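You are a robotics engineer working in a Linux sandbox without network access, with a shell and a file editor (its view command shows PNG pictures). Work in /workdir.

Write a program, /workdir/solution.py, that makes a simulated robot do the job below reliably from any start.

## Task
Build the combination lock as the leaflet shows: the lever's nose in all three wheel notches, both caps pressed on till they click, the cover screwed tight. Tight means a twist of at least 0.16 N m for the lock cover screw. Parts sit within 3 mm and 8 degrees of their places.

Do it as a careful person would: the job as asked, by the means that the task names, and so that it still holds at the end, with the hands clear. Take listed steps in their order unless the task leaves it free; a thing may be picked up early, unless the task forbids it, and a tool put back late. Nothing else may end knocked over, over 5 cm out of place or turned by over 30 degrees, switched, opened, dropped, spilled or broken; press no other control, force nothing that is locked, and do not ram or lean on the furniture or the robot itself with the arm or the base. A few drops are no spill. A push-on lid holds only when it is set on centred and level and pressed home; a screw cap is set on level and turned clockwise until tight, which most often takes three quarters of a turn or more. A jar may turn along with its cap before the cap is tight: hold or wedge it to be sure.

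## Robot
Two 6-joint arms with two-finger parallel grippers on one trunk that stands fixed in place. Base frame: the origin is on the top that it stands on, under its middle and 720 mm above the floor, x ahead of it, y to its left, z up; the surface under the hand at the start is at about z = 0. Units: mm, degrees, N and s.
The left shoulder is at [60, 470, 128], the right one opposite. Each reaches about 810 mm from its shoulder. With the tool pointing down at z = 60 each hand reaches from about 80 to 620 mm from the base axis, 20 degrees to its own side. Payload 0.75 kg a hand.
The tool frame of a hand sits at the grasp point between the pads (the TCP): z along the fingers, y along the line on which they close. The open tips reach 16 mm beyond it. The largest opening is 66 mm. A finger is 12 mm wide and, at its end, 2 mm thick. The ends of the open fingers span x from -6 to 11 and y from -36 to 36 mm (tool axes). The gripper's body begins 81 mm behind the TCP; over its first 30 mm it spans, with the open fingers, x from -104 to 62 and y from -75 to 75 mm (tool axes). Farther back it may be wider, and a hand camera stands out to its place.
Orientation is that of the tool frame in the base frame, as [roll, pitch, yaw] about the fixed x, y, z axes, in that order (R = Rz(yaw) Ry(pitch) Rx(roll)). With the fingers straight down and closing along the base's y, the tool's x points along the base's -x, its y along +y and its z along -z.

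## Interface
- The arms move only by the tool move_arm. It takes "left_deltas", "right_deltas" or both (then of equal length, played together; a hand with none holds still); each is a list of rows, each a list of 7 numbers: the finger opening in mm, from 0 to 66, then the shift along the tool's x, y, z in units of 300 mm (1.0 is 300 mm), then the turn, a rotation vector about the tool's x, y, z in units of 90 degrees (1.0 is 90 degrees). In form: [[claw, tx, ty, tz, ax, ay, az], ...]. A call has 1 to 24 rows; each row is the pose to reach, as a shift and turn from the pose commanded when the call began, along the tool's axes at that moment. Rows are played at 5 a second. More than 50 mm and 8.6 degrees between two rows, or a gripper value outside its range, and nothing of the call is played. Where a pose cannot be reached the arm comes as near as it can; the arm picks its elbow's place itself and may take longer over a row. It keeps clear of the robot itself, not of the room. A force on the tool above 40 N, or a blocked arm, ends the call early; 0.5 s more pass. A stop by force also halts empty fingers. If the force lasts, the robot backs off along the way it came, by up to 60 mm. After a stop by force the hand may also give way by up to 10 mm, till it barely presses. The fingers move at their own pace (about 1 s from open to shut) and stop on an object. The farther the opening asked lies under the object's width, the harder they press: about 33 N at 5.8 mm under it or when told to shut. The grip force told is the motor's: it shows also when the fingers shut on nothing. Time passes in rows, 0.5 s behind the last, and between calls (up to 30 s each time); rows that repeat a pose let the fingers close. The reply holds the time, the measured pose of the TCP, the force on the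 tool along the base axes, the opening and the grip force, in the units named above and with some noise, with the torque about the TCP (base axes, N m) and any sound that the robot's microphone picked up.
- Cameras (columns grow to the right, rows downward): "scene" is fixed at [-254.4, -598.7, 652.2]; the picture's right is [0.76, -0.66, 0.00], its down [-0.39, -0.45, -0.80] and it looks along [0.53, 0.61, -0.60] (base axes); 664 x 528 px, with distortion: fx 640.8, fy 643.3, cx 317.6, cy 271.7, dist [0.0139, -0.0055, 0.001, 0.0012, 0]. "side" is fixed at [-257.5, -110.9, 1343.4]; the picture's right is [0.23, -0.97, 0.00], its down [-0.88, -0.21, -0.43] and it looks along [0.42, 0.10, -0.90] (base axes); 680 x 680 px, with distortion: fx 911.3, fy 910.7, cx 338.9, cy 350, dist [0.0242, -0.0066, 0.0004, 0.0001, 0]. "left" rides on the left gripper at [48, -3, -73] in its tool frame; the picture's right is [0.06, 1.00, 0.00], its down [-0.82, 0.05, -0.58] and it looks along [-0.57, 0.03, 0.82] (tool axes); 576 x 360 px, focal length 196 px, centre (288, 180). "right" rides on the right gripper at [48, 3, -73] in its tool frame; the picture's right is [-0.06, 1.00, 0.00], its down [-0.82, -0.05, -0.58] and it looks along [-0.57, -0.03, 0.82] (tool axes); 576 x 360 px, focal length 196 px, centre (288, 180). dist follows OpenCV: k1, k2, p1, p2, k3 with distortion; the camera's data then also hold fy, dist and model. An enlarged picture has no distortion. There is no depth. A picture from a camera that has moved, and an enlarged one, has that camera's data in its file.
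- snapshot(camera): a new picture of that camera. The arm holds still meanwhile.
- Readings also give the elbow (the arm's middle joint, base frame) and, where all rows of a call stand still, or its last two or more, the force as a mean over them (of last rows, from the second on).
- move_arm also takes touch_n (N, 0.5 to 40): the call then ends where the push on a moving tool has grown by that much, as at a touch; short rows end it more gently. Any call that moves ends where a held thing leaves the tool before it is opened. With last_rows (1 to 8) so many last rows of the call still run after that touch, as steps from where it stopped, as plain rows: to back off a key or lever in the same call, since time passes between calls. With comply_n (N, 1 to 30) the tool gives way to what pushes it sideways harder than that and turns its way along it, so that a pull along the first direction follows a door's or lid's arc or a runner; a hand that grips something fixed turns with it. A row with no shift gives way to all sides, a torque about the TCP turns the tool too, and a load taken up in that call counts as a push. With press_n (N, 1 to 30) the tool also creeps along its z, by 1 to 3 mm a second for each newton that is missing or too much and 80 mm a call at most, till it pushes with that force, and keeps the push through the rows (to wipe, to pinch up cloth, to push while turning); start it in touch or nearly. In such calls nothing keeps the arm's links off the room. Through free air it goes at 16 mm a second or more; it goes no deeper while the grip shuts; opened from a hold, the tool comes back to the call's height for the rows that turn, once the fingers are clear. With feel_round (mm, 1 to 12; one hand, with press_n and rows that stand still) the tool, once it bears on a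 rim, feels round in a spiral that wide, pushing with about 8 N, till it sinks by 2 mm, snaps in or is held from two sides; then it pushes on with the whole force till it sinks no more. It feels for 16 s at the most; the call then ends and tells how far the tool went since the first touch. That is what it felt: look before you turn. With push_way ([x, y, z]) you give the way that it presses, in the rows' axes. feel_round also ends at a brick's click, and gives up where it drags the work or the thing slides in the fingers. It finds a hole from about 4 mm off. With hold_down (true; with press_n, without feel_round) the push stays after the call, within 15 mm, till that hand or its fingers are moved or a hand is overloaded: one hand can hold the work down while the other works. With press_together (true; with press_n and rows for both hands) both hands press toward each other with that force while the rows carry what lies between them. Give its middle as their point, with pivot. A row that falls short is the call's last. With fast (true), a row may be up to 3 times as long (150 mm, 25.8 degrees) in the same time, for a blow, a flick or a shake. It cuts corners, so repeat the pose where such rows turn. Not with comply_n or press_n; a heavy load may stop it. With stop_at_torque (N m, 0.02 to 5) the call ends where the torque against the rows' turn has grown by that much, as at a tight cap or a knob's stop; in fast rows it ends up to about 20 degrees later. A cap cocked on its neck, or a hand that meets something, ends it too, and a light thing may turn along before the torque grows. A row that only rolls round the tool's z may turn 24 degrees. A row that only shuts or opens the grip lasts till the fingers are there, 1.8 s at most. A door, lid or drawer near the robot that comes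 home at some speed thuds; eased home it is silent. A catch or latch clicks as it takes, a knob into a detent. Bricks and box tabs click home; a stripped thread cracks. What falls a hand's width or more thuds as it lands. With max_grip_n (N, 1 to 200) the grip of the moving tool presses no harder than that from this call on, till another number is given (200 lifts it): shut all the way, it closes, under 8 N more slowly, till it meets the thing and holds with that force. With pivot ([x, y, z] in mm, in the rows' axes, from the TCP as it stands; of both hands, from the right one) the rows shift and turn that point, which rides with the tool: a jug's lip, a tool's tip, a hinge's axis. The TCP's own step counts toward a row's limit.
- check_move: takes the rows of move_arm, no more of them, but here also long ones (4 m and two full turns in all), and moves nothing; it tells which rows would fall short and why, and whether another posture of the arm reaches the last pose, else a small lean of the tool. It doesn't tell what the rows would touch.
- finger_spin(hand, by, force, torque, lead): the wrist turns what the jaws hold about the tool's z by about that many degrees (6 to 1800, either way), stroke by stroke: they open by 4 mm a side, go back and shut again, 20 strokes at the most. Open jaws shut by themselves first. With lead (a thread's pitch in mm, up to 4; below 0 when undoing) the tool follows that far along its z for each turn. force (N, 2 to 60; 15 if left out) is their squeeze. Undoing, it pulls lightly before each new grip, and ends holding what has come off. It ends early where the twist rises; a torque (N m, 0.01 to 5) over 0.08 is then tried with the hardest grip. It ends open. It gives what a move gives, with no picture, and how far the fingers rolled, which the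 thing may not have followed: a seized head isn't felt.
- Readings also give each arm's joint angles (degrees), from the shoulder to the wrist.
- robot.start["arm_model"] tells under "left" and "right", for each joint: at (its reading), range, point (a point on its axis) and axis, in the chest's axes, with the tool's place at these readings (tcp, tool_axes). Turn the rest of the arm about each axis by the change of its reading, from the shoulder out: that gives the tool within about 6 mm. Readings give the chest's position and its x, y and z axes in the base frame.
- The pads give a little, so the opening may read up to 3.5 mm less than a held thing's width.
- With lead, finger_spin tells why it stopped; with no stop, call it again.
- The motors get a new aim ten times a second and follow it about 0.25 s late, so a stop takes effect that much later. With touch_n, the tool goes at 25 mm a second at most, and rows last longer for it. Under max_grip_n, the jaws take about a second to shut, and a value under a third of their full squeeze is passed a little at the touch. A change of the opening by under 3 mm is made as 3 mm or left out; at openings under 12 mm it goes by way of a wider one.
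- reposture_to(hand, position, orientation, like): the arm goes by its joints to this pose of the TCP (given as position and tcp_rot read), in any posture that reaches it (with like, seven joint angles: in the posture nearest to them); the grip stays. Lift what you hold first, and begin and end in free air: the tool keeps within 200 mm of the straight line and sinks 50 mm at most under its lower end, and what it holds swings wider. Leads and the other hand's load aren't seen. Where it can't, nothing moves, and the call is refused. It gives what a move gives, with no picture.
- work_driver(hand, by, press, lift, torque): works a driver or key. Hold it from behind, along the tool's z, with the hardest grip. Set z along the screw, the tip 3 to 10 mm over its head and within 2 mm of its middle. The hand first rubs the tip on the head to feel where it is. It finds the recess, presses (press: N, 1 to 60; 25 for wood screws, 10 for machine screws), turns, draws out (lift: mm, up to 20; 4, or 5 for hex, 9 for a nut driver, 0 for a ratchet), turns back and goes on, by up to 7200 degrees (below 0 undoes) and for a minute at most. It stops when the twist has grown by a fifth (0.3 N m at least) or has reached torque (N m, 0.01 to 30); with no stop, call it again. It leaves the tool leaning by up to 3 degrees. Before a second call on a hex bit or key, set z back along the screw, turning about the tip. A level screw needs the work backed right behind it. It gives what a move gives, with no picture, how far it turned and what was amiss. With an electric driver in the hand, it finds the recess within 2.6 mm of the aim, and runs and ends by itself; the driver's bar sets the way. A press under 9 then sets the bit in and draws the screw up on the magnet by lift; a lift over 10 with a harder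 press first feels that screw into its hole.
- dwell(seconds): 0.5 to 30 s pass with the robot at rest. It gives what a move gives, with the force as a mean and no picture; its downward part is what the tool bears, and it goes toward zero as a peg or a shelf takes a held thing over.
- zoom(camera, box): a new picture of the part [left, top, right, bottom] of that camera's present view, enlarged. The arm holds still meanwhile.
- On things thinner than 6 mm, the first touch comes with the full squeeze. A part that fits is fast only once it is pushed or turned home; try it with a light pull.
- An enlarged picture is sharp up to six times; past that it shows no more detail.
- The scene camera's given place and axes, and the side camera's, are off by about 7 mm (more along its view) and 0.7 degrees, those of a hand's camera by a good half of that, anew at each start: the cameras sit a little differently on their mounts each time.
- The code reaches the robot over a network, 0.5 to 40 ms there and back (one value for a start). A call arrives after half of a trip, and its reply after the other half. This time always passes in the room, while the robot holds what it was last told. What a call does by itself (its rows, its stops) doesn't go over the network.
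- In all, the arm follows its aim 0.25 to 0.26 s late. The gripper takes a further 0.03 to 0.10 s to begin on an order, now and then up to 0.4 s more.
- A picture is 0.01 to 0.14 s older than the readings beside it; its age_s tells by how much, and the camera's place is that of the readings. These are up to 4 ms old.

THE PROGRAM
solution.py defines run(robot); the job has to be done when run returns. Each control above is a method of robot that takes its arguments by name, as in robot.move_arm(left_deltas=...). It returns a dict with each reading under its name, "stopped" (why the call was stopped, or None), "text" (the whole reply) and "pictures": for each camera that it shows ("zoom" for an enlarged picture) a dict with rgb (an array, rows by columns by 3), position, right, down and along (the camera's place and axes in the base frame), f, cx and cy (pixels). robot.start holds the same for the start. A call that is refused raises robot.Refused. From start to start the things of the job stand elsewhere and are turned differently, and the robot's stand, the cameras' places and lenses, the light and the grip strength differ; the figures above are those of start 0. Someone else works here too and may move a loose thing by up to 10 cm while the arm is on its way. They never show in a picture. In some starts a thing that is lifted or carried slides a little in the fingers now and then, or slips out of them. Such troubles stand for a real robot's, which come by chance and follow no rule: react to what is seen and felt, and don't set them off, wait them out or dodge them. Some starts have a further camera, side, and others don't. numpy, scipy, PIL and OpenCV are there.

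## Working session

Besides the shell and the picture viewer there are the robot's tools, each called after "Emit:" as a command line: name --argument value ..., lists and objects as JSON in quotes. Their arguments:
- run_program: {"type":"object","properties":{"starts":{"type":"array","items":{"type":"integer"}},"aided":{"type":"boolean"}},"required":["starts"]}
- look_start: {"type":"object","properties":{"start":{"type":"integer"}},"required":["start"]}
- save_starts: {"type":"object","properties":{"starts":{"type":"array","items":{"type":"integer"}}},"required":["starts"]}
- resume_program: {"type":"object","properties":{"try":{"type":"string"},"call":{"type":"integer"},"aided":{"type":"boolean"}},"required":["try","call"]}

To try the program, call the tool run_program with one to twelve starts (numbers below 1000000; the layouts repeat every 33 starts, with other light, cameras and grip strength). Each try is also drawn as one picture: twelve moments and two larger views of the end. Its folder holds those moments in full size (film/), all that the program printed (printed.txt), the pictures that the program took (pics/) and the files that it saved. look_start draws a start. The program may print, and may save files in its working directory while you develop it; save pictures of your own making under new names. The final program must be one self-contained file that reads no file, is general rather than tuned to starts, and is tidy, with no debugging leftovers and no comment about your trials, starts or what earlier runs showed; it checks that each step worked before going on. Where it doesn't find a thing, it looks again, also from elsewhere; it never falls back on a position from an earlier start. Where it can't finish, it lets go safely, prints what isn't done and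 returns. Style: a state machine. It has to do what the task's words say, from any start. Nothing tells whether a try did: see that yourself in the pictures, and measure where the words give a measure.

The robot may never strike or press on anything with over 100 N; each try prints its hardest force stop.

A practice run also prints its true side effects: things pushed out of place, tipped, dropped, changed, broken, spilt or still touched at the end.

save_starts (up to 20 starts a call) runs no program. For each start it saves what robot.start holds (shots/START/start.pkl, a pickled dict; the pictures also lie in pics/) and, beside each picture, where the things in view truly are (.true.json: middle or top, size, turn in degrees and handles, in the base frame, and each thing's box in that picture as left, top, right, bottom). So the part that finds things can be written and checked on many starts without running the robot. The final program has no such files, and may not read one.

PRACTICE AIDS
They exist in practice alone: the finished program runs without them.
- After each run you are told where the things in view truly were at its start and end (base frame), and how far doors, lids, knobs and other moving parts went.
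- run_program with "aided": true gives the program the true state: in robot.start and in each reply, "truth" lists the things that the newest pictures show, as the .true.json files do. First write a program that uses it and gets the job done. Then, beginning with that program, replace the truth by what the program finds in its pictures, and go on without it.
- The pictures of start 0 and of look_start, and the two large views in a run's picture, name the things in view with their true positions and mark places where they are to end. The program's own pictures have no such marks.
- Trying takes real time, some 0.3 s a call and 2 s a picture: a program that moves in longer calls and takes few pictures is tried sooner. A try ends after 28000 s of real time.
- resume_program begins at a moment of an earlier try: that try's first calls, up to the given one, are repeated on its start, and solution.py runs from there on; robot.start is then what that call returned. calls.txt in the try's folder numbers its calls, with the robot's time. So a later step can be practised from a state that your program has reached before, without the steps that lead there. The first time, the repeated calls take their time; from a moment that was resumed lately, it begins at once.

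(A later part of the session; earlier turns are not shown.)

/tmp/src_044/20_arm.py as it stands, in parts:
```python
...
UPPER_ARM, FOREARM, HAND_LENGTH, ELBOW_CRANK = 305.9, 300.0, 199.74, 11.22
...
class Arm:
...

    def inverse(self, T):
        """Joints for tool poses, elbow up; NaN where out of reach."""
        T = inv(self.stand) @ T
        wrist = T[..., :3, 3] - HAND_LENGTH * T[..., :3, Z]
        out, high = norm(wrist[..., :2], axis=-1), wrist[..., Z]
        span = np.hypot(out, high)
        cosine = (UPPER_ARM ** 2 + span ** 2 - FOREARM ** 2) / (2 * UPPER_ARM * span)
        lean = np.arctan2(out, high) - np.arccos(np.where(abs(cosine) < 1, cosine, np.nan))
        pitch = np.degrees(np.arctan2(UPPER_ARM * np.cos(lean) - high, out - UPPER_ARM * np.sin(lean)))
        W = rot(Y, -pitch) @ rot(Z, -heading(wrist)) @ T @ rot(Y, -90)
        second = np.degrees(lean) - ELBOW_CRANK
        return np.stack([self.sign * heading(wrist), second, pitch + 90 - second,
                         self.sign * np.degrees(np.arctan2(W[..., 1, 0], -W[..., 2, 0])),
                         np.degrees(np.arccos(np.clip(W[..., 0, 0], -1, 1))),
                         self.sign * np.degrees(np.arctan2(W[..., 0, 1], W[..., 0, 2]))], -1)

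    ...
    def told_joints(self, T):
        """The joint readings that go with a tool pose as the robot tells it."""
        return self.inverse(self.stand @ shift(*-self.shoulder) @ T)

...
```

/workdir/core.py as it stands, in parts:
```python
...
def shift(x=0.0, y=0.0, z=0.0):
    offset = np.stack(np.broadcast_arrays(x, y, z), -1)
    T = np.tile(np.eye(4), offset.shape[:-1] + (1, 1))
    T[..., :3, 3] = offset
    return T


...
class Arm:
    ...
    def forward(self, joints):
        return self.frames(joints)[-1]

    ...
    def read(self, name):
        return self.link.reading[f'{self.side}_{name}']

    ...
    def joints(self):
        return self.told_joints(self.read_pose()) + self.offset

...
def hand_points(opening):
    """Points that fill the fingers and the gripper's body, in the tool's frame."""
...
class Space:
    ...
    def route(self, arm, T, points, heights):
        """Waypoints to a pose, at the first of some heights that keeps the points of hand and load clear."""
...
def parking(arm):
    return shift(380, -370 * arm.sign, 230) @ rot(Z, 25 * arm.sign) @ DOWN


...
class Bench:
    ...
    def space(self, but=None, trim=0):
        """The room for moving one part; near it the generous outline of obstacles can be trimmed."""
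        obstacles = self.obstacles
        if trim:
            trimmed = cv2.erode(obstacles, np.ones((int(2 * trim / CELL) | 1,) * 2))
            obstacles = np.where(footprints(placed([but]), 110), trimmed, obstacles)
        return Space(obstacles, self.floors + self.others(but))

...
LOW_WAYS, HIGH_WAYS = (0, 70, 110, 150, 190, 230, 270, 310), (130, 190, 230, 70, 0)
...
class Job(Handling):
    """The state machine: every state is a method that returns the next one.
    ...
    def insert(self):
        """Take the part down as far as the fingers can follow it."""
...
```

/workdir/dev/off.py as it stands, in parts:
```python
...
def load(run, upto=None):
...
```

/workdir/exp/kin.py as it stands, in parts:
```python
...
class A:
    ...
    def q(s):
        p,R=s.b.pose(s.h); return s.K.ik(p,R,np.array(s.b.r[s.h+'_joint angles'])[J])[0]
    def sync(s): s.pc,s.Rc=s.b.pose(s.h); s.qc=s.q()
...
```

```bash
cd /workdir && cat src/80_job.py
```

```text
# ---------------------------------------------------------------- the job

NUDGES = [(-1.3, 0), (1.3, 0), (0, 1.3), (0, -1.3), (0, 0), (-2.6, 0), (2.6, 0),
          (-1.5, 1.8), (1.5, -1.8), (-1.5, -1.8), (1.5, 1.8)]
TIGHT_TORQUE, DRIVER_PUSH, SCREW_HEAD, MAX_TROUBLES = 0.33, 13.0, (0, 0, 4.1), 12


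class Job(Handling):
    """The state machine: every state is a method that returns the next one.

    To begin:       survey, choose
    To pick up:     plan, (look_closer), (preview), approach, grasp, (set_down and choose again)
    To fit a part:  align, enter, (peck), insert or press or push_in and run_down, inspect, choose
    To tighten:     hand_over, aim_driver, engage, tighten, hand_back, set_down, choose, finish
    After trouble:  (put_back), clear, survey
    """

    def __init__(self, robot):
        super().__init__(robot)
        self.slack_screws = [part for part in self.bench.parts if part.kind is screw]
        self.driver_home = self.fetch = None
        self.shunned, self.troubles = [], []
        self.laps = self.pecks = self.rounds = self.clicks = 0
        self.tries = Counter()
        self.over_seat = self.looked_closer = False

    def run(self, state):
        while state:
            try:
                if checkpoint(self, state): break #dev
                state = state()
            except Exception as trouble:    # whatever went wrong, the hands have to back out safely
                note_trouble(state, trouble) #dev
                state = self.recover(state, trouble)
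        self.report()

    def recover(self, failed, trouble):
        """The state to go on with after a step has failed."""
        self.troubles.append(str(trouble))
        if self.move:
            self.shunned += [pose @ self.move.grip for pose in (self.move.start, self.move.goal)]
        if len(self.troubles) > MAX_TROUBLES + 4:
            return None
        if isinstance(trouble, Strayed):
            self.over_seat = False
            self.part.leads = [(self.lock @ self.part.seat @ shift(*self.part.shape.middle))[:2, 3]]
            return self.look_closer
        return self.clear if self.held is None or failed == self.put_back else self.put_back

    def count(self, step, most):
        """Give up on a step that keeps coming round."""
        self.tries[step] += 1
        if self.tries[step] > most:
            raise Trouble(f'too many tries to {step} the {self.part.name}')

    def report(self):
        """Print what is not done, if anything."""
        undone = [f'fit the {part.name}' for part in self.bench.parts if not part.fitted]
        undone += [f'tighten {part.name}' for part in self.slack_screws]
        if self.driver_home is not None and not self.driver_is_home():
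            undone.append('put the screwdriver back')
        if undone:
            print(f'Not done: {", ".join(undone)}. The last trouble: {self.troubles[-1]}.')
        else:
            print('The lock is built.')

    def driver_is_home(self):
        pose = self.bench.driver.pose
        return pose is not None and (norm(apply(pose, DRIVER.middle) - apply(self.driver_home, DRIVER.middle)) < 20
                                     and angle_between(pose[:3, Z], self.driver_home[:3, Z]) < 12)

    # ------------------------------------------------------------ finding things

    def survey(self):
        """Photograph the bench with both hands, calibrate them and find all things."""
        views = []
        self.laps += 1
        self.move = None
        for arm in self.arms:
            self.park(self.partner(arm))
            arm.opening, arm.mount = WIDE_OPEN, arm.told_mount
            arm.regain_step()
            box = (SURVEY_BOX * np.tile(arm.frame, 2)).astype(int).tolist()
            for joints in survey_postures(arm, self.laps - 1):
                if not arm.follow(([joints], 40)):
                    raise Trouble('the arm was stopped during the survey')
                views.append(View(arm, self.link.call('zoom', camera=arm.side, box=box)['pictures']['zoom']))
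            arm.follow(([arm.inverse(parking(arm))], 40))
        error = calibrate(self.arms, views)
        note('CAL', error, [arm.offset for arm in self.arms], [pose_step(shift(*-arm.shoulder) @ arm.stand) for arm in self.arms]) #dev
        if error > 1.5:
            raise Trouble('the cameras could not be calibrated')
        self.bench.take_stock(Survey(views), self.part)
        edge_maps.cache_clear()
        self.tries.clear()
        return self.choose

    def choose(self):
        """Take the next part of the leaflet, and the screwdriver after the last."""
        part = next((part for part in self.bench.parts if not part.fitted), self.bench.driver)
        if part is not self.part:
            self.part, self.shunned, self.clicks = part, [], self.link.clicks
            self.tries.clear()
        if not self.slack_screws and self.driver_is_home():
            return self.finish
        return self.plan

    def plan(self):
        """Choose arm and grip, and a place to set the part down if no one grip takes it all the way."""
        part, bench, finishers = self.part, self.bench, self.arms
        self.move = None
        if part.pose is None:
            return self.look_closer
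        self.count('plan for', 10)
        if part is not bench.driver:
            goal = self.lock @ part.target
        elif self.slack_screws:
            finishers = [max(self.arms, key=lambda arm: norm(arm.shoulder - bench.lock.middle))]
            goal = shift(300, 0, 210) @ rot(Z, 90 * finishers[0].sign) @ rot(Y, 60) @ shift(z=-120)
        else:
            goal = self.driver_home
        hides_lock = part.kind is cover and norm(part.middle - bench.lock.middle) < 80
        awkward = hides_lock or part.kind.leans(part.pose)
        for trim, lift in ((0, 0), (8, 0.8), (16, 1.6)):    # a flat part may seem to lie a little below its floor
            self.space = bench.space(part, trim)
            self.space.shunned = self.shunned
            task = self.space, self.arms, finishers, part.kind, shift(z=lift) @ part.pose, goal, awkward
            move = plan_move(*task, [])
            if move.cost > 2 * MOVE_COST:
                move = plan_move(*task, self.stations())
            if np.isfinite(move.cost):
                break
        else:
            if not self.looked_closer:
                part.leads.insert(0, part.middle[:2])
            if part.leads:
                return self.look_closer
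            raise Trouble(f'no grip leads the {part.name} to its place')
        self.move, part.pose = move, shift(z=-lift) @ move.start
        m = move; note('PLAN', part.name, m.arm.side, round(m.cost, 1), 'final' if m.final else m.goal[:3, 3], 'tilts', [round(float(angle_between((p @ m.grip)[:3, 2], -UP))) for p in (m.start, m.goal)], m.arm.inverse(m.start @ m.grip).round(), m.arm.inverse(m.goal @ m.grip).round(), 'pt', inv(m.grip)[:3, 3]) #dev
        self.park(self.partner(move.arm))
        return self.preview if part.kind is cover and move.final else self.approach

    def preview(self):
        """Sight the lock from where the cover will go on, since the cover will hide it."""
        seat = inv(self.lock) @ self.move.goal
        self.hover(self.arm, shift(z=HOVER) @ self.move.goal @ self.move.grip, jaw_opening(self.move.width))
        self.sight_lock()
        self.move.goal = self.lock @ seat
        return self.approach

    def approach(self):
        """Bring the open hand over the part and see exactly how it lies."""
        part, move = self.part, self.move
        self.hover(self.arm, shift(z=HOVER) @ part.pose @ move.grip, jaw_opening(move.width))
        view = look(self.arm, part.shape, part.pose, 10)
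        spread = (3, 3, 0.7, 0.3, 0.3, 4)
        found = fit(part.shape, part.pose, [view], spread, 2.5, others=self.others)
        note('AT', part.name, round(found.score, 2), found.seen) #dev
        if part.kind in HOLLOW_KINDS:
            flipped = fit(part.shape, found.pose @ part.shape.flip, [view], spread, 1.5, others=self.others)
            note('  hollow', round(hollowness(part.shape, found.pose, [view], self.others), 2), 'flipped', round(flipped.score, 2), round(part.pose[2, 2], 1)) #dev
            if flipped.score - found.score > 0.3 * hollowness(part.shape, found.pose, [view], self.others) + 0.02:
                part.pose = flipped.pose
                return self.plan
        if found.score < (0.25 if self.looked_closer else 0.42):
            part.leads.insert(0, part.middle[:2])
            return self.look_closer
        part.pose = found.pose
        return self.grasp

    def look_closer(self):
        """Go to the next spot where the part may be, and look at it from several sides."""
        part, bench, views = self.part, self.bench, []
        part.pose = self.move = None
        if not part.leads:
            raise Trouble(f'the {part.name} is not to be seen')
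        spot = part.leads[0]
        part.leads = [lead for lead in part.leads if norm(lead - spot) > 8]
        self.space = bench.space()
        point = np.r_[spot, min(self.space.height[map_cells(spot)], 85) + 5]
        arm, tools = max(((arm, self.space.vantages(arm, point)) for arm in self.arms),
                         key=lambda option: len(option[1]) - norm(option[0].shoulder - point) / 1000)
        self.park(self.partner(arm))
        arm.opening = WIDE_OPEN
        for tool in tools:
            with suppress(Blocked):
                self.travel(arm, tool)
                views.append(take_view(arm, point + (part.shape.radius + 25) * STAR))
        self.looked_closer = bool(views) and bench.identify(part, spot, views)
        return self.plan

    # ------------------------------------------------------------ picking and placing

    def grasp(self):
        """Shut the fingers on the part, check their opening and lift it."""
        part, move, arm = self.part, self.move, self.arm
        grasp = part.pose @ move.grip
        clear = apply(part.pose, part.shape.corners)[:, Z].max() - apply(grasp, (0, 0, FINGER_TIP))[Z] + 3
        arm.land(grasp, 1.3, clear, tries=3)
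        arm.grip(0)
        miss = apply(inv(arm.pose), grasp[:3, 3]) * (1, 0, 1)
        note('  grip', arm.read('grip_width'), arm.read('grip_force'), 'miss', miss) #dev
        if not -6 < arm.read('grip_width') - move.width < 1.5:
            raise Trouble(f'the fingers did not close on the {part.name} as they should')
        self.held = self.gripped = shift(*miss) @ inv(move.grip)
        self.looked_closer = False
        if part.kind is driver and self.driver_home is None:
            self.driver_home = part.pose
        self.rise(arm, HOVER)
        if move.final and part.kind is not driver:
            return self.align
        return self.hand_over if move.final and self.slack_screws else self.set_down

    def set_down(self):
        """Lay the part on the bench and see how it has come to lie."""
        part, move, arm = self.part, self.move, self.arm
        self.carry(shift(z=24) @ move.goal)
        arm.land(shift(z=9) @ move.goal @ inv(self.held), 2.0, tries=2)
        corners = apply(move.goal, part.shape.corners)
        part.pose = shift(z=min(self.space.height[map_cells(corners)].max() - corners[:, Z].min(), 0)) @ move.goal
        tool = part.pose @ inv(self.held)
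        arm.go(shift(z=1 + self.least_lift(shift(z=1) @ tool, 4)) @ tool, 3)
        self.let_go()
        if part.kind.leans(part.pose):
            part.leads = [part.middle[:2]]
            return self.look_closer
        view = look(arm, part.shape, part.pose, 15)
        found = likeliest([fit(part.shape, part.pose, [view], (reach, reach, 0.3, 0.3, 0.3, 8), reach,
                               others=self.others) for reach in (2.5, 7)])
        note('DOWN', part.name, round(found.score, 2)) #dev
        part.pose, part.leads = found.pose, []
        return self.choose

    # ------------------------------------------------------------ fitting a part

    def align(self):
        """Carry the part over its seat and measure both from there."""
        part = self.part
        self.seat = shift(z=-part.drop) @ inv(self.lock) @ self.move.goal
        self.nudge, self.pecks, self.rounds, self.felt_home = np.zeros(2), 0, 0, False
        self.carry(shift(z=part.entry + 26) @ self.lock @ self.seat)
        self.over_seat = True
        self.arm.land(self.home(part.entry + 12), 1.0, tries=1)
        self.sight_held()
        return self.enter

    def enter(self):
        """Bring the part onto its pin or into its hole."""
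        part = self.part
        self.arm.land(self.home(part.entry + 3), 0.8)
        if not self.lower(part.entry - 5) and self.height() > part.entry - 2:
            return self.peck
        return {post_cap: self.press, lever_cap: self.press, screw: self.push_in}.get(part.kind, self.insert)

    def peck(self):
        """Lift off the rim and aim a little to the side."""
        arm = self.arm
        arm.go(self.home(self.part.entry + 12), 6)
        if self.pecks == (5 if self.part.kind is screw else len(NUDGES)):    # touches tip a screw in the fingers
            raise Trouble(f'the {self.part.name} does not find its way in')
        if not arm.in_step:
            arm.regain_step()
        self.sight_held()
        self.nudge = apply(rot(Z, heading(arm.pose[:3, X])), (*NUDGES[self.pecks], 0))[:2]
        self.pecks += 1
        note('  PECK', self.nudge) #dev
        return self.enter

    def press(self):
        """Push a cap on until it clicks."""
        for depth in (1, 4, 7, 10, 13):
            if self.link.clicks == self.clicks:
                self.lower(-depth)
        if self.link.clicks == self.clicks:
            return self.peck
        self.arm.go(self.home(self.height()), 5)
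        self.let_go()
        return self.inspect

    def push_in(self):
        """Push a screw down its hole, and let go while pushing: that keeps its tip centred in the bore."""
        self.nudge = np.zeros(2)
        for height in self.part.drop - np.array([2, 5, 8, 11]):
            self.lower(height)
            if self.height() > height + 5:
                break
        if self.height() > self.part.drop + 4:
            return self.peck
        self.let_go()
        return self.run_down

    def insert(self):
        """Take the part down as far as the fingers can follow it."""
        part = self.part
        lowest = self.least_lift(self.home(), part.drop + 1)
        beyond = 12 if part.kind is cover else 4    # the arm springs up as the lock takes the cover's weight
        for height in np.r_[np.arange(self.height() - 8, lowest + 2, -8), lowest]:
            if not (self.lower(height, beyond) or self.wiggle(beyond) and self.lower(height, beyond)):
                break
        if self.height() > lowest + 10:
            return self.peck
        self.felt_home = self.height() < 2.5
        self.let_go()
        return self.inspect

    def run_down(self):
        """Turn the standing screw in with the fingertips, stroke by stroke."""
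        opening, choices = jaw_opening(11), []
        self.over_seat, self.rounds = True, self.rounds + 1
        tools = rot(Z, np.arange(0, 360, 5)) @ shift(z=FINGER_TIP + 0.7) @ DOWN @ shift(x=-1)
        for arm in self.arms:
            rolls = np.nan_to_num(arm.inverse(self.lock @ self.part.seat @ tools)[:, 5], nan=999)
            tool = tools[abs(rolls + 150 * arm.sign).argmin()]
            cost = self.space.posture_cost(arm, shift(z=np.array([0, 45])) @ self.lock @ self.part.seat @ tool).max()
            choices.append((cost + (arm is not self.arm), arm, tool))
        _, arm, tool = min(choices, key=lambda choice: choice[0])
        self.move.arm = arm
        self.park(self.partner(arm))
        self.hover(arm, shift(z=30) @ self.lock @ self.part.seat @ tool, opening)
        self.sight_seated(0.5 if self.rounds == 1 else 0.3)     # before its first turns it may have toppled
        arm.land(self.lock @ self.part.seat @ tool, 0.7, clear=12)
        for _ in range(8):
            if arm.grip(0) < 7 or not arm.roll(300 * arm.sign):
                break   # the fingers have slid off the head, as they do once it is seated
            note('  stroke', arm.read('grip_width'), arm.read('torque'), (arm.pose @ inv(tool))[:3, 3] - (self.lock @ self.part.seat)[:3, 3]) #dev
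            arm.grip(opening)
            arm.roll(-300 * arm.sign)
        self.let_go()
        return self.inspect

    def inspect(self):
        """See how the part sits in the lock; take it again if it sits wrong."""
        part = self.part
        self.over_seat = False
        view, height = self.sight_seated()
        if part.kind is screw and self.rounds < (3 if height > 3 else 1):
            return self.run_down
        if part.kind is wheel:
            part.pose = find_notch(part.pose, view, self.others)
        if not self.sits_well(height):
            part.pose = shift(z=-np.clip(height, 0, 2)) @ part.pose
            return self.plan
        if part.kind is bolt:
            self.follow_bolt(view)
        part.fitted = True
        self.bench.place_lock(self.lock)
        return self.choose

    def sits_well(self, height):
        """A cap must have clicked; other parts must be down on their seats and turned the right way."""
        kind = self.part.kind
        if kind in (post_cap, lever_cap):
            return self.link.clicks > self.clicks
        turn = pose_step(inv(self.lock @ self.seat) @ self.part.pose)[3:]
        note('TURN', turn, 'height', round(height, 1), self.felt_home) #dev
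        return (height < (6 if self.felt_home or kind is screw else 4)
                and (kind.round or abs(turn[Z]) < (2.5 if kind is wheel else 4))
                and (kind is not cover or norm(turn[:2]) < 1.3))

    def follow_bolt(self, view):
        """The lever and its cap go where the bolt's pin really is."""
        found = fit(BOLT, self.lock @ self.part.seat, [view], (0.7, 0.7, 0.05, 0.02, 0.02, 1), 1.5, others=self.others)
        change = inv(self.lock) @ found.pose @ inv(self.part.seat)
        note('BOLT', pose_step(inv(self.lock @ self.part.seat) @ found.pose)) #dev
        for rider in self.bench.parts:
            if rider.kind in (bolt, lever, lever_cap):
                rider.seat = shift(*apply(change, rider.seat[:3, 3]) - rider.seat[:3, 3]) @ rider.seat

    # ------------------------------------------------------------ the screwdriver

    def hand_over(self):
        """Pass the screwdriver to the hand that will hold it from behind."""
        move, taker = self.move, self.partner(self.arm)
        self.fetch = move
        self.present(move.goal)
        grips = rot(Z, np.array([90, 270])) @ AXIAL_GRIP
        grip = grips[np.nanargmin(abs(taker.inverse(move.goal @ grips)[:, 5]))]
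        self.take_over(Move(taker, move.goal, move.goal, grip, HANDLE_WIDTH), 100)
        return self.aim_driver

    def aim_driver(self):
        """Bring the tip over the head of the next screw."""
        arm, target = self.arm, self.slack_screws[0]
        head = apply(target.pose, SCREW_HEAD)
        pose = self.driving_pose(head)
        self.carry(shift(z=24) @ pose)
        arm.land(shift(z=10) @ pose @ inv(self.held), 1.0, tries=1)
        view = take_view(arm, head + 22 * STAR)
        self.sight_driver(view)
        found = fit(SCREW, target.pose, [view], (2, 2, 0.3, 0.1, 0.1, 0.1), 2.5, others=self.bench.others())
        note('  tip in hand', self.held[:3, 3] - self.gripped[:3, 3], 'head', round(found.score, 2), found.pose[:3, 3] - target.pose[:3, 3]) #dev
        target.pose = found.pose
        return self.engage

    def engage(self):
        """Press the tip into the head. An early touch shows that the tip is farther from the camera than it looked."""
        self.count('aim', 16)
        arm, head = self.arm, apply(self.slack_screws[0].pose, SCREW_HEAD)
        pose, trim = self.driving_pose(head), arm.trim.copy()
        note('  lean', angle_between(pose[:3, 2], UP)) #dev
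        arm.land(shift(z=5) @ pose @ inv(self.held), 0.8)
        arm.go(shift(z=-1) @ pose @ inv(self.held), 3)
        note('  on', (arm.pose @ self.held)[:3, 3] - head, arm.read('wrist_force')) #dev
        arm.go(shift(z=-3) @ pose @ inv(self.held), 1, DRIVER_PUSH)
        note('  in', (arm.pose @ self.held)[:3, 3] - head, arm.read('wrist_force')) #dev
        take_view(arm, head + 14 * STAR) #dev
        early = (arm.pose @ self.held)[Z, 3] - head[Z] - 1.5
        if early < 3:
            return self.tighten
        ray = self.held[:3, 3] - arm.mount[:3, 3]
        self.held, arm.trim = shift(*ray * early / ray[Z]) @ self.held, trim
        arm.go(shift(z=12) @ pose @ inv(self.held), 4)
        return self.engage

    def tighten(self):
        """Turn the screw until the torque rises, or as far as the wrist goes."""
        arm, head = self.arm, apply(self.slack_screws[0].pose, SCREW_HEAD)
        pose = self.driving_pose(head)
        joints = arm.inverse(shift(z=-3) @ pose @ rot(Z, -np.arange(4, 280, 4)) @ inv(self.held))
        stalled = arm.twist(joints, DRIVER_PUSH, TIGHT_TORQUE)
        tip = (arm.pose @ self.held)[:3, 3] - head
        note('TIGHTEN', stalled, tip, 'turned', arm.joints[5] - joints[0, 5], self.link.reading['stopped']) #dev
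        take_view(arm, head + 14 * STAR) #dev
        self.check_hold()
        arm.go(shift(z=16) @ arm.pose, 4)
        if stalled and norm(tip[:2]) < 7 and tip[Z] < 3:
            self.slack_screws.pop(0)
        return self.aim_driver if self.slack_screws else self.hand_back

    def hand_back(self):
        """Give the screwdriver back to the hand that fetched it."""
        self.rise(self.arm, 20)
        self.present(self.move.start)
        slid = np.clip((self.gripped - self.held)[Z, 3], 0, 6)  # the fingers of the two hands must not meet
        fetch = self.fetch
        self.take_over(Move(fetch.arm, fetch.start, fetch.start, shift(z=-slid) @ fetch.grip, fetch.width), 70)
        return self.set_down

    # ------------------------------------------------------------ backing out and ending

    def put_back(self):
        """After a failed step, set down what is still in the fingers."""
        self.arm.grip(0)
        if self.holding():
            self.over_seat = False
            if self.move.width == HANDLE_WIDTH:
                self.hand_back()
            else:
                self.rise(self.arm, max(self.part.mouth + 8 - self.underside(), 0))
            self.move.goal = plan_retreat(self.space, self.move, self.part.kind, self.stations())
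            self.set_down()
        return self.clear

    def clear(self):
        """Let go, and lift both hands away for a new look."""
        if self.move:
            if self.holding():
                self.feel_down()
            self.let_go()
            if self.over_seat:
                return self.inspect
        for arm in self.arms:
            self.rise(arm, max(170 - arm.pose[Z, 3], 0))
            arm.regain_step()
            try:
                self.park(arm)
            except Trouble:
                arm.follow(([arm.inverse(parking(arm))], 25))
        return self.survey if len(self.troubles) < MAX_TROUBLES else None

    def finish(self):
        """Take both hands clear of the lock."""
        self.space = self.bench.space()
        for arm in self.arms:
            self.park(arm)


def run(robot):
    """Build the lock."""
    job = Job(robot)
    job.run(job.survey)
```

View /workdir/runs/044_start1005/film.png

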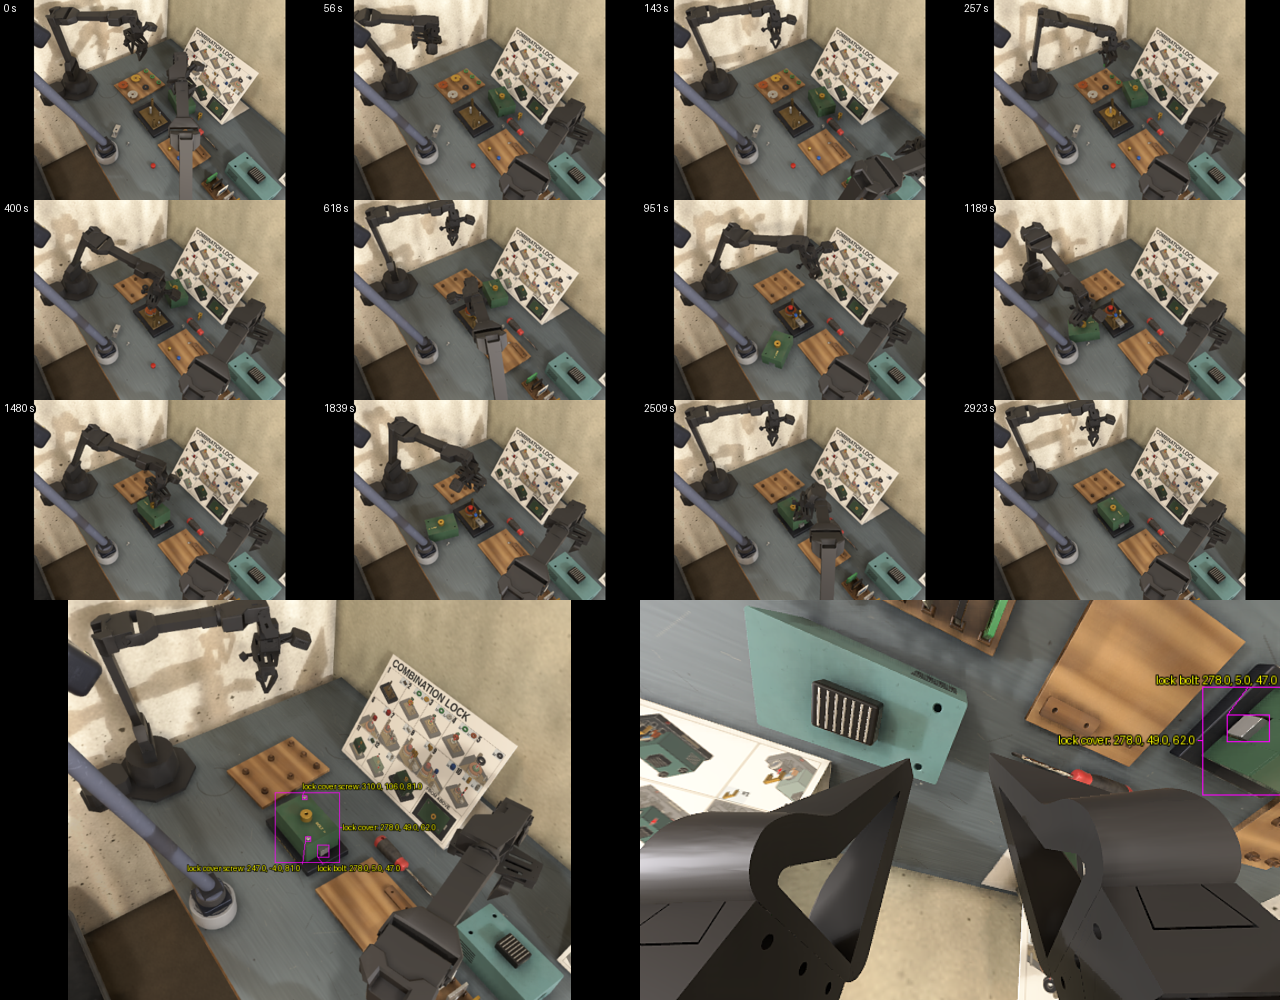

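```bash
cd /workdir && cat src/60_space.py | sed -n 1,200p
```

```text
# ---------------------------------------------------------------- free space and planning in it

CELL, MAP_CORNER, MAP_SHAPE = 1.5, np.array([-150.0, -570.0]), (560, 880)
LEVELS = np.r_[0:30:2, 30:102:3, 102:200:12, 230, 600]
HOVER, MOVE_COST = 45.0, 3.0
BEST_UPWARD = np.array([0.12, 0, -1])   # in tool axes: a slight lean puts the camera more nearly overhead


def map_cells(points):
    cells = np.clip(np.rint((points[..., :2] - MAP_CORNER) / CELL), 0, np.subtract(MAP_SHAPE, 1)).astype(int)
    return cells[..., 0], cells[..., 1]


def draw_solids(things):
    """A height map of (shape, pose) pairs."""
    height = np.zeros(MAP_SHAPE, np.float32)
    solids = [apply(pose, solid) for shape, pose in things for solid in shape.solids]
    for solid in sorted(solids, key=lambda corners: corners[:, Z].max()):
        outline = cv2.convexHull(np.rint(16 * (solid[:, 1::-1] - MAP_CORNER[::-1]) / CELL).astype(np.int32))
        cv2.fillConvexPoly(height, outline, float(solid[:, Z].max()), shift=4)
    return height


def reshaped(mask, operation, deep, wide):
    """A mask on the map, opened, closed or grown with an oval of this size."""
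    oval = cv2.getStructuringElement(cv2.MORPH_ELLIPSE, (int(wide / CELL) | 1, int(deep / CELL) | 1))
    return cv2.morphologyEx(mask.astype(np.uint8), operation, oval)


def footprints(things, grow):
    return reshaped(draw_solids(things) > 0, cv2.MORPH_DILATE, 2 * grow + 1, 2 * grow + 1)


def robot_body():
    """The room that the robot keeps free round its mast and shoulders."""
    shape = Shape(50.0)
    for radius, top in ((56, 70), (38, 110), (20, 590)):
        shape.lathe((radius, 0), (radius, top))
    for side, (radius, top) in product((-1, 1), ((118, 80), (88, 130), (50, 190))):
        shape.lathe((radius, 0), (radius, top), at=(60, 470 * side))
    return shape, np.eye(4)


def clears_mast(arm, tools, opening):
    """Whether the robot lets its fingertips come down here; it goes by its own, uncorrected readings."""
    tips = np.vstack([finger_corners(opening, side)[0] for side in (-1, 1)])
    return norm(apply(arm.told_pose(arm.inverse(tools) - arm.offset), tips)[..., :2], axis=-1).min(-1) > 61


def lattice(near, far, counts):
    """Points that fill the block between two four-cornered sections."""
    u, v, w = (t[:, None] for t in grid(*[np.linspace(0, 1, count) for count in counts]))
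    a, b, c, d = near[:, None] * (1 - w) + far[:, None] * w
    return (a * (1 - u) + b * u) * (1 - v) + (d * (1 - u) + c * u) * v


@lru_cache(maxsize=None)
def hand_points(opening):
    """Points that fill the fingers and the gripper's body, in the tool's frame."""
    blocks = []
    for side in (-1, 1):
        tip, knuckle, root, _ = finger_corners(opening, side)
        blocks += [lattice(tip, knuckle, (4, 2, 10)), lattice(knuckle, root, (5, 3, 4))]
    for spans in HOUSING:
        blocks.append(np.transpose(grid(*[np.linspace(a, b, int((b - a) / 22) + 2) for a, b in spans])))
    return np.vstack(blocks)


class Space:
    """Where things stand, as heights and as the room to the side at each level."""

    def __init__(self, obstacles, things):
        self.height = np.maximum(obstacles, draw_solids([robot_body(), *things]))
        self.shunned = []   # tool poses near which something went wrong
        self.rooms = np.array([(4 * CELL * np.minimum(cv2.distanceTransform(
            (self.height <= level).astype(np.uint8), cv2.DIST_L2, 5), 42)).astype(np.uint8) for level in LEVELS])

    def room(self, points, below=0.0):
        """How far points, lowered by `below`, are from the nearest thing beside them."""
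        cells, z = map_cells(points), points[..., Z] - below
        level = np.minimum(np.searchsorted(LEVELS, z), len(LEVELS) - 1)
        return np.where(z >= self.height[cells], self.rooms[level, *cells] / 4, 0)

    def crowding(self, tools, points, margin=0.0):
        """0 where points that ride with the tool have ample room, up to 1 where little; inf where they hit."""
        back = np.maximum(FINGER_TIP - points[:, Z], 0)
        spare = self.room(apply(tools, points), 0.3 + 0.05 * back + margin) - (0.5 + 0.05 * back + margin)
        tight = (1 - spare / (4 + 0.08 * back)).max(-1, initial=0)
        return np.where(tight < 1, tight ** 2, np.inf)

    def posture_cost(self, arm, tools):
        """How awkward tool poses are for an arm; inf where it cannot take them."""
        joints = np.nan_to_num(arm.inverse(tools), nan=999)
        slack = np.minimum(joints - JOINT_LOW, JOINT_HIGH - joints)
        cost = (2 * np.clip(1 - slack / 30, 0, 1) ** 2 + (joints * [0, 0, 0, 1 / 120, 0, 1 / 250]) ** 2).sum(-1)
        elbow_room = self.room(arm.frames(joints)[0][..., :3, 3])
        return np.where((slack > 0).all(-1) & (elbow_room > 40) & arm.clears_wall(joints), cost, np.inf)

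    def hand_cost(self, arm, tools, openings):
        """The cost of bringing an open hand down to each of some tool poses."""
        cost = np.maximum(self.posture_cost(arm, tools), self.posture_cost(arm, shift(z=HOVER + 15) @ tools))
        for opening in set(openings):
            rows = np.flatnonzero((openings == opening) & np.isfinite(cost))
            for chunk in np.array_split(rows, len(rows) // 500 + 1):
                cost[chunk] += np.where(clears_mast(arm, tools[chunk], opening),
                                        4 * self.crowding(tools[chunk], hand_points(opening)), np.inf)
        for pose in self.shunned:
            probes = apply(tools, 20 * np.eye(3)) - apply(pose, 20 * np.eye(3))
            cost += 2 * np.exp(-(probes ** 2).sum((1, 2)) / 300)
        return cost

    def clearings(self, count, keep_off):
        """Level, open spots between the arms where a part can be set down."""
        x, y = grid(np.arange(90, 400, 10), np.arange(-160, 260, 10))
        cells = map_cells(np.c_[x, y])
        spots = np.c_[x, y, self.height[cells]]
        level = (ndimage.minimum_filter(self.height, 41)[cells] > spots[:, Z] - 1) & (spots[:, Z] < 15)
        level &= footprints(keep_off, 25)[cells] == 0
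        room = np.minimum(self.room(spots, -2), 60) + 0.5 * self.room(spots, -40)
        worth = np.where(level & (self.room(spots, -2) > 28), room - 0.3 * norm(spots[:, :2] - (130, 10), axis=1), -1e9)
        chosen = []
        while len(chosen) < count and worth.max() > -1e9:
            chosen.append(spots[worth.argmax()])
            worth[norm(spots - chosen[-1], axis=1) < 50] = -1e9
        return chosen

    def bears(self, shape, pose):
        """Whether a thing has a level floor under it and some room round it."""
        points = apply(pose, shape.skin)
        points[:, Z] = points[:, Z].min() + 2
        return np.ptp(self.height[map_cells(points)]) < 1 and self.room(points).min() > 8

    def stations(self, kind, keep_off):
        """Poses in which a part can be let go over a clearing."""
        poses = [shift(*spot + 1.5 * UP) @ rest for spot in self.clearings(4, keep_off)
                 for rest in kind.attitudes(30, kind.topples)]
        return [pose for pose in poses if self.bears(kind.shape, pose)]

    def vantages(self, arm, point):
        """Tool poses from which the hand's camera sees a point from near by and from up to three sides."""
        tools, way, slant = camera_poses(arm, point, 180)
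        cost = self.hand_cost(arm, tools, np.full(len(tools), WIDE_OPEN)) + abs(slant - 25) / 8
        chosen = []
        while len(chosen) < 3 and np.isfinite(cost.min()):
            best = cost.argmin()
            chosen.append(tools[best])
            cost[abs(wrap(way - way[best])) < 80] = np.inf
        return chosen

    def route(self, arm, T, points, heights):
        """Waypoints to a pose, at the first of some heights that keeps the points of hand and load clear."""
        goal = arm.inverse(T)
        ends = arm.forward(np.array([arm.aim, goal]))
        probes = np.vstack([np.zeros(3), points[points[:, Z] > -10][::12]])
        middle = arm.inverse(shift(300, -150 * arm.sign, 220) @ DOWN)
        for margin, via, height in product((14, 4), ([], [middle]), heights):
            first, last = (raised(arm, end, height) for end in ends)
            path = np.array([arm.aim, first, *via, last, goal])
            if np.isnan(path).any():
                continue
            tools = arm.forward(arm.between(path, 15))
            away = norm((apply(tools, probes)[:, None] - apply(ends, probes))[..., :2], axis=-1).max(2).min(1)
            tools, margins = tools[away > 6], np.minimum(margin, 0.4 * (away[away > 6, None] - 6))
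            if np.isfinite(self.crowding(tools, points, margins) + self.posture_cost(arm, tools)).all():
                return path[1:]
        raise Blocked('there is no clear way')


def camera_poses(arm, point, distance):
    """Tool poses that show a point above the fingers, with the side and the slant from which each looks."""
    yaw, way, slant = grid(np.arange(0, 360, 15), np.arange(0, 360, 30), (8, 18, 28))
    looks = rot(Z, way) @ rot(Y, slant) @ rot(Z, yaw - way) @ DOWN @ shift(z=-distance) @ rot(Y, 10)
    return shift(*point) @ looks @ shift(*-arm.mount[:3, 3]), way, slant


def raised(arm, T, height):
    """Joints for a pose lifted to at least `height`; drawn in if the arm is too short, out if it leans far back."""
    if T[Z, 3] >= height:
        return arm.inverse(T)
    T = shift(z=height - T[Z, 3]) @ T
    wrist = apply(T, (0, 0, -HAND_LENGTH)) - arm.shoulder
    excess = max(norm(wrist[:2]) - np.sqrt(595 ** 2 - wrist[Z] ** 2), 0)
    joints = arm.inverse(shift(*np.outer(unit(wrist[:2]), np.arange(0, 150, 5) - excess)) @ T)
    return joints[arm.clears_wall(joints).argmax()]


def jaw_opening(width):
    return np.minimum(np.ceil(width + 10), WIDE_OPEN)


@dataclass
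class Move:
    """One pick and place: the part's pose at both ends and the tool's pose on the part."""
    arm: Arm
    start: np.ndarray
    goal: np.ndarray
    grip: np.ndarray
    width: float
    final: bool = False
    cost: float = 0.0
```

```bash
cd /workdir && cat > dev/t_nan.py <<'EOF'
import pickle, sys
sys.path.insert(0,'/workdir')
from core import *
class R:
    class Refused(Exception): pass
r=R(); r.start=pickle.load(open('shots/997/start.pkl','rb'))
job=Job(r)
for a in job.arms:
    print(a.side,a.joints.round(1),a.read('joint angles'),a.command.round(1))
    try:
        path=job.space.route(a,parking(a),hand_points(66),HIGH_WAYS)
        print(np.round(path,1)); print(a.forward(path)[:,:3,3].round())
    except Exception as e: print('ERR',repr(e))
EOF
./py -W ignore dev/t_nan.py; awk '{print $4}' runs/044_start1005/calls.txt | sort | uniq -c; ls runs/044_start1005/pics | wc -l; ls runs/044_start1005/film
```

```text
left [  4.8  -5.5  80.8  -0.  105.7   4.8] [4.8, -5.4, 0.0, 80.7, 0.0, 105.8, 4.7] [  4.8  -5.5  80.8  -0.  105.7   4.8]
[[  4.8  -5.5  80.8  -0.  105.7   4.8]
 [ 17.4  -4.6  95.    0.   89.6  -7.6]
 [ 17.4  -4.6  95.    0.   89.6  -7.6]]
[[376. 444. 308.]
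 [380. 370. 230.]
 [380. 370. 230.]]
right [64.6  nan  nan  nan  nan  nan] [64.6, 49.1, 0.0, 13.9, 0.1, 118.2, 64.0] [64.6  nan  nan  nan  nan  nan]
ERR Blocked('there is no clear way')
   1182 move_arm
     24 reposture_to
    360 zoom
728
00_0s.png
01_56s.png
02_143s.png
03_257s.png
04_400s.png
05_618s.png
06_951s.png
07_1189s.png
08_1480s.png
09_1839s.png
10_2509s.png
11_2923s.png
```

```bash
cd /workdir && cat > /tmp/e1.py <<'EOF'
import sys; sys.path.insert(0,'/workdir')
from dev.ed import sub
sub('src/20_arm.py',
("""    def inverse(self, T):
        \"\"\"Joints for tool poses, elbow up; NaN where out of reach.\"\"\"
""","""    def inverse(self, T, stretch=1.0):
        \"\"\"Joints for tool poses, elbow up; NaN where out of reach, unless a `stretch` under 1 keeps the elbow bent.\"\"\"
"""),
("cosine = (UPPER_ARM ** 2 + span ** 2 - FOREARM ** 2) / (2 * UPPER_ARM * span)",
 "cosine = np.minimum((UPPER_ARM ** 2 + span ** 2 - FOREARM ** 2) / (2 * UPPER_ARM * span), stretch)"),
("return self.inverse(self.stand @ shift(*-self.shoulder) @ T)", "return self.inverse(self.stand @ shift(*-self.shoulder) @ T, stretch=0.999)"))
EOF
python3 /tmp/e1.py && python3 build.py dev/log.py dev/h.py && ./py -W ignore dev/t_nan.py; grep -n "def parking" -A6 src/70_bench.py; grep -n "def survey_postures" -A22 src/70_bench.py
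```

```text
2417 lines
left [  4.8  -5.5  80.8  -0.  105.7   4.8] [4.8, -5.4, 0.0, 80.7, 0.0, 105.8, 4.7] [  4.8  -5.5  80.8  -0.  105.7   4.8]
[[  4.8  -5.5  80.8  -0.  105.7   4.8]
 [ 17.4  -4.6  95.    0.   89.6  -7.6]
 [ 17.4  -4.6  95.    0.   89.6  -7.6]]
[[376. 444. 308.]
 [380. 370. 230.]
 [380. 370. 230.]]
right [6.46e+01 4.79e+01 1.64e+01 1.00e-01 1.17e+02 6.40e+01] [64.6, 49.1, 0.0, 13.9, 0.1, 118.2, 64.0] [6.46e+01 4.79e+01 1.64e+01 1.00e-01 1.17e+02 6.40e+01]
[[ 6.460e+01  3.750e+01  3.300e+01  1.000e-01  1.107e+02  6.400e+01]
 [ 1.740e+01 -4.600e+00  9.500e+01  0.000e+00  8.960e+01 -7.600e+00]
 [ 1.740e+01 -4.600e+00  9.500e+01  0.000e+00  8.960e+01 -7.600e+00]]
[[ 278.  -11.  230.]
 [ 380. -370.  230.]
 [ 380. -370.  230.]]
33:def parking(arm):
34-    return shift(380, -370 * arm.sign, 230) @ rot(Z, 25 * arm.sign) @ DOWN
35-
36-
37-def silhouette(view, things, grow):
38-    """The pixels that (shape, pose) pairs cover."""
39-    mask = np.zeros(view.size[::-1], np.uint8)
13:def survey_postures(arm, lap):
14-    """Joints from which a hand's camera sees the bench from many sides; each lap gives other ones."""
15-    rows, last = SURVEY_ROWS[arm.side], arm.inverse(parking(arm))
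16-    spots = [(x, y) for columns, order in zip(SURVEY_COLUMNS, (rows, rows[::-1]))
17-             for row, y in enumerate(order) for x in columns[::1 - 2 * (row % 2)]]
18-    for k, spot in enumerate(spots, 31 * lap):
19-        tools, way, slant = camera_poses(arm, spot, 320)
20-        joints = np.nan_to_num(arm.inverse(tools), nan=999)
21-        hand = apply(tools, hand_points(WIDE_OPEN)[::3])
22-        elbow_swing = arm.frames(np.linspace(last, joints, 9))[0][..., Y, 3].max(0)
23-        safe = (np.all((joints > JOINT_LOW) & (joints < JOINT_HIGH), -1) & (elbow_swing < 492)
24-                & np.all((hand > (20, -600, 140)) & (hand < (560, 490, 600)), (1, 2))
25-                & (norm(tools[:, :2, 3], axis=1) > 175) & (norm(hand[..., :2], axis=-1).min(1) > 70))
26-        cost = (abs(joints[:, 5] - 130 * np.sin(0.9 * k)) / 30 + abs(wrap(way - 137.5 * k)) / 60
27-                + abs(slant - (24 if k % 3 else 10)) / 10)
28-        if safe.any():
29-            last = joints[np.argmin(np.where(safe, cost, np.inf))]
30-            yield last
31-
32-
33-def parking(arm):
34-    return shift(380, -370 * arm.sign, 230) @ rot(Z, 25 * arm.sign) @ DOWN
35-
```

```bash
cd /workdir && awk '{printf "%s:%s:%s ", $1,int($2),substr($4,1,1)} END{print ""}' runs/044_start1005/calls.txt | tr ' ' '\n' | grep -v ':m' | tr '\n' ' ' | fold -w 220; ls runs/044_start1005/pics | head -5
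```

```text
1:1:r 3:4:r 5:8:z 7:13:z 9:15:z 11:17:z 14:25:z 16:28:z 18:32:z 20:35:z 22:41:z 24:44:z 26:49:z 28:54:z 30:56:z 32:58:z 34:61:z 37:67:z 39:69:z 41:74:z 43:79:z 45:81:z 47:84:z 49:89:z 51:93:z 53:95:z 55:99:r 57:102:z 59:
106:z 61:111:z 63:113:z 66:122:z 68:125:z 70:126:z 73:134:z 75:138:z 77:140:z 79:143:z 82:150:z 84:153:z 86:155:z 88:160:z 90:163:z 92:166:z 94:171:z 98:208:z 106:224:z 107:224:z 120:243:z 121:243:z 124:251:z 130:262:z 1
31:262:z 140:273:z 141:273:z 144:280:z 150:291:z 151:291:z 162:307:z 163:307:z 166:314:z 174:329:z 175:329:z 184:342:z 185:342:z 188:349:z 194:360:z 195:360:z 205:375:z 206:375:z 209:381:z 216:394:z 217:394:z 226:407:z 2
27:407:z 230:412:z 236:422:z 237:422:z 243:431:z 244:431:z 248:441:z 255:455:z 256:455:z 266:467:z 267:467:z 271:478:z 278:494:z 279:494:z 287:506:z 288:506:z 293:524:z 303:543:z 308:557:z 315:574:z 316:574:z 326:588:z 3
27:588:z 331:599:z 338:613:z 339:613:z 350:629:z 351:629:z 355:640:z 361:649:z 362:649:z 375:667:z 376:667:z 379:675:z 386:689:z 387:689:z 393:697:z 394:697:z 399:711:z 403:721:z 406:729:z 408:734:z 410:737:z 414:764:z 4
17:769:z 424:782:z 449:815:z 473:848:z 483:865:z 487:869:r 490:875:r 491:875:r 493:878:z 495:883:z 497:886:z 499:889:z 502:896:z 504:898:z 506:901:z 508:905:z 510:908:z 512:912:z 514:914:z 516:916:z 518:920:z 520:922:z 5
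22:926:z 524:929:z 526:932:z 528:934:z 530:938:z 533:944:z 535:946:z 537:951:z 539:955:z 541:959:z 544:967:r 546:969:z 548:975:z 550:978:z 552:981:z 554:984:z 556:989:z 558:991:z 560:995:z 562:998:z 564:1003:z 566:1007:z
 568:1011:z 570:1014:z 572:1018:z 575:1024:z 577:1029:z 579:1031:z 581:1034:z 585:1072:z 589:1084:z 597:1105:z 625:1142:z 648:1173:z 658:1190:z 662:1194:r 665:1199:r 666:1200:r 668:1205:z 670:1210:z 672:1215:z 674:1217:z
 676:1221:z 678:1226:z 680:1228:z 682:1231:z 684:1235:z 687:1241:z 689:1246:z 691:1251:z 693:1252:z 695:1255:z 697:1257:z 699:1263:z 701:1266:z 703:1268:z 705:1273:z 707:1277:z 709:1279:z 711:1282:z 714:1288:z 716:1291:z
 718:1295:r 720:1300:z 722:1305:z 724:1309:z 726:1312:z 728:1317:z 730:1322:z 732:1324:z 734:1327:z 737:1335:z 739:1338:z 741:1340:z 743:1343:z 746:1351:z 748:1354:z 750:1356:z 752:1361:z 754:1365:z 756:1367:z 760:1406:z
 763:1413:z 769:1426:z 793:1458:z 818:1491:z 843:1525:z 850:1535:z 855:1542:z 860:1549:z 864:1553:z 871:1564:z 878:1574:z 885:1585:z 892:1595:z 907:1620:z 911:1624:r 914:1630:r 915:1631:r 917:1634:z 919:1637:z 921:1642:z
 923:1645:z 925:1648:z 927:1653:z 929:1656:z 931:1658:z 933:1663:z 935:1667:z 937:1669:z 939:1673:z 941:1676:z 943:1678:z 945:1683:z 947:1689:z 950:1696:z 952:1698:z 954:1701:z 956:1705:z 959:1711:z 961:1714:z 963:1717:z
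 965:1723:z 967:1728:r 969:1731:z 971:1734:z 974:1741:z 976:1743:z 978:1745:z 980:1749:z 982:1754:z 984:1757:z 986:1760:z 989:1767:z 991:1770:z 993:1775:z 995:1779:z 997:1782:z 999:1785:z 1001:1790:z 1003:1795:z 1005:179
7:z 1011:1842:z 1014:1848:z 1020:1859:z 1042:1887:z 1065:1917:z 1090:1950:z 1100:1972:z 1104:1976:r 1107:1981:r 1108:1982:r 1111:1989:z 1113:1992:z 1116:1999:z 1118:2002:z 1120:2005:z 1122:2010:z 1124:2014:z 1126:2016:z 
1128:2019:z 1130:2023:z 1132:2025:z 1134:2029:z 1136:2032:z 1138:2036:z 1140:2039:z 1142:2042:z 1144:2046:z 1146:2049:z 1148:2051:z 1151:2058:z 1153:2062:z 1155:2065:z 1157:2067:z 1160:2074:z 1162:2077:r 1165:2084:z 1167
:2087:z 1169:2092:z 1171:2095:z 1173:2098:z 1176:2104:z 1178:2107:z 1180:2110:z 1182:2114:z 1185:2121:z 1187:2124:z 1189:2126:z 1191:2131:z 1194:2138:z 1196:2140:z 1198:2143:z 1200:2148:z 1203:2154:z 1207:2194:z 1211:220
3:z 1218:2216:z 1245:2251:z 1272:2286:z 1296:2318:r 1297:2318:z 1301:2322:z 1303:2325:z 1305:2330:z 1308:2339:z 1312:2377:z 1323:2398:z 1327:2409:z 1331:2421:z 1338:2438:z 1353:2459:z 1358:2485:z 1364:2496:z 1365:2496:z 
1378:2522:z 1379:2522:z 1418:2615:z 1419:2615:z 1425:2645:z 1432:2661:z 1433:2661:z 1442:2675:z 1443:2675:z 1456:2702:z 1457:2702:z 1458:2703:r 1462:2711:z 1463:2711:z 1493:2781:z 1494:2781:z 1495:2782:r 1501:2796:z 1507
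:2807:z 1510:2813:z 1520:2836:z 1521:2836:z 1529:2853:r 1532:2858:z 1533:2858:z 1543:2877:r 1546:2883:z 1550:2892:z 1564:2916:z  000_left.json
000_left.png
000_right.json
000_right.png
000_scene.json
```

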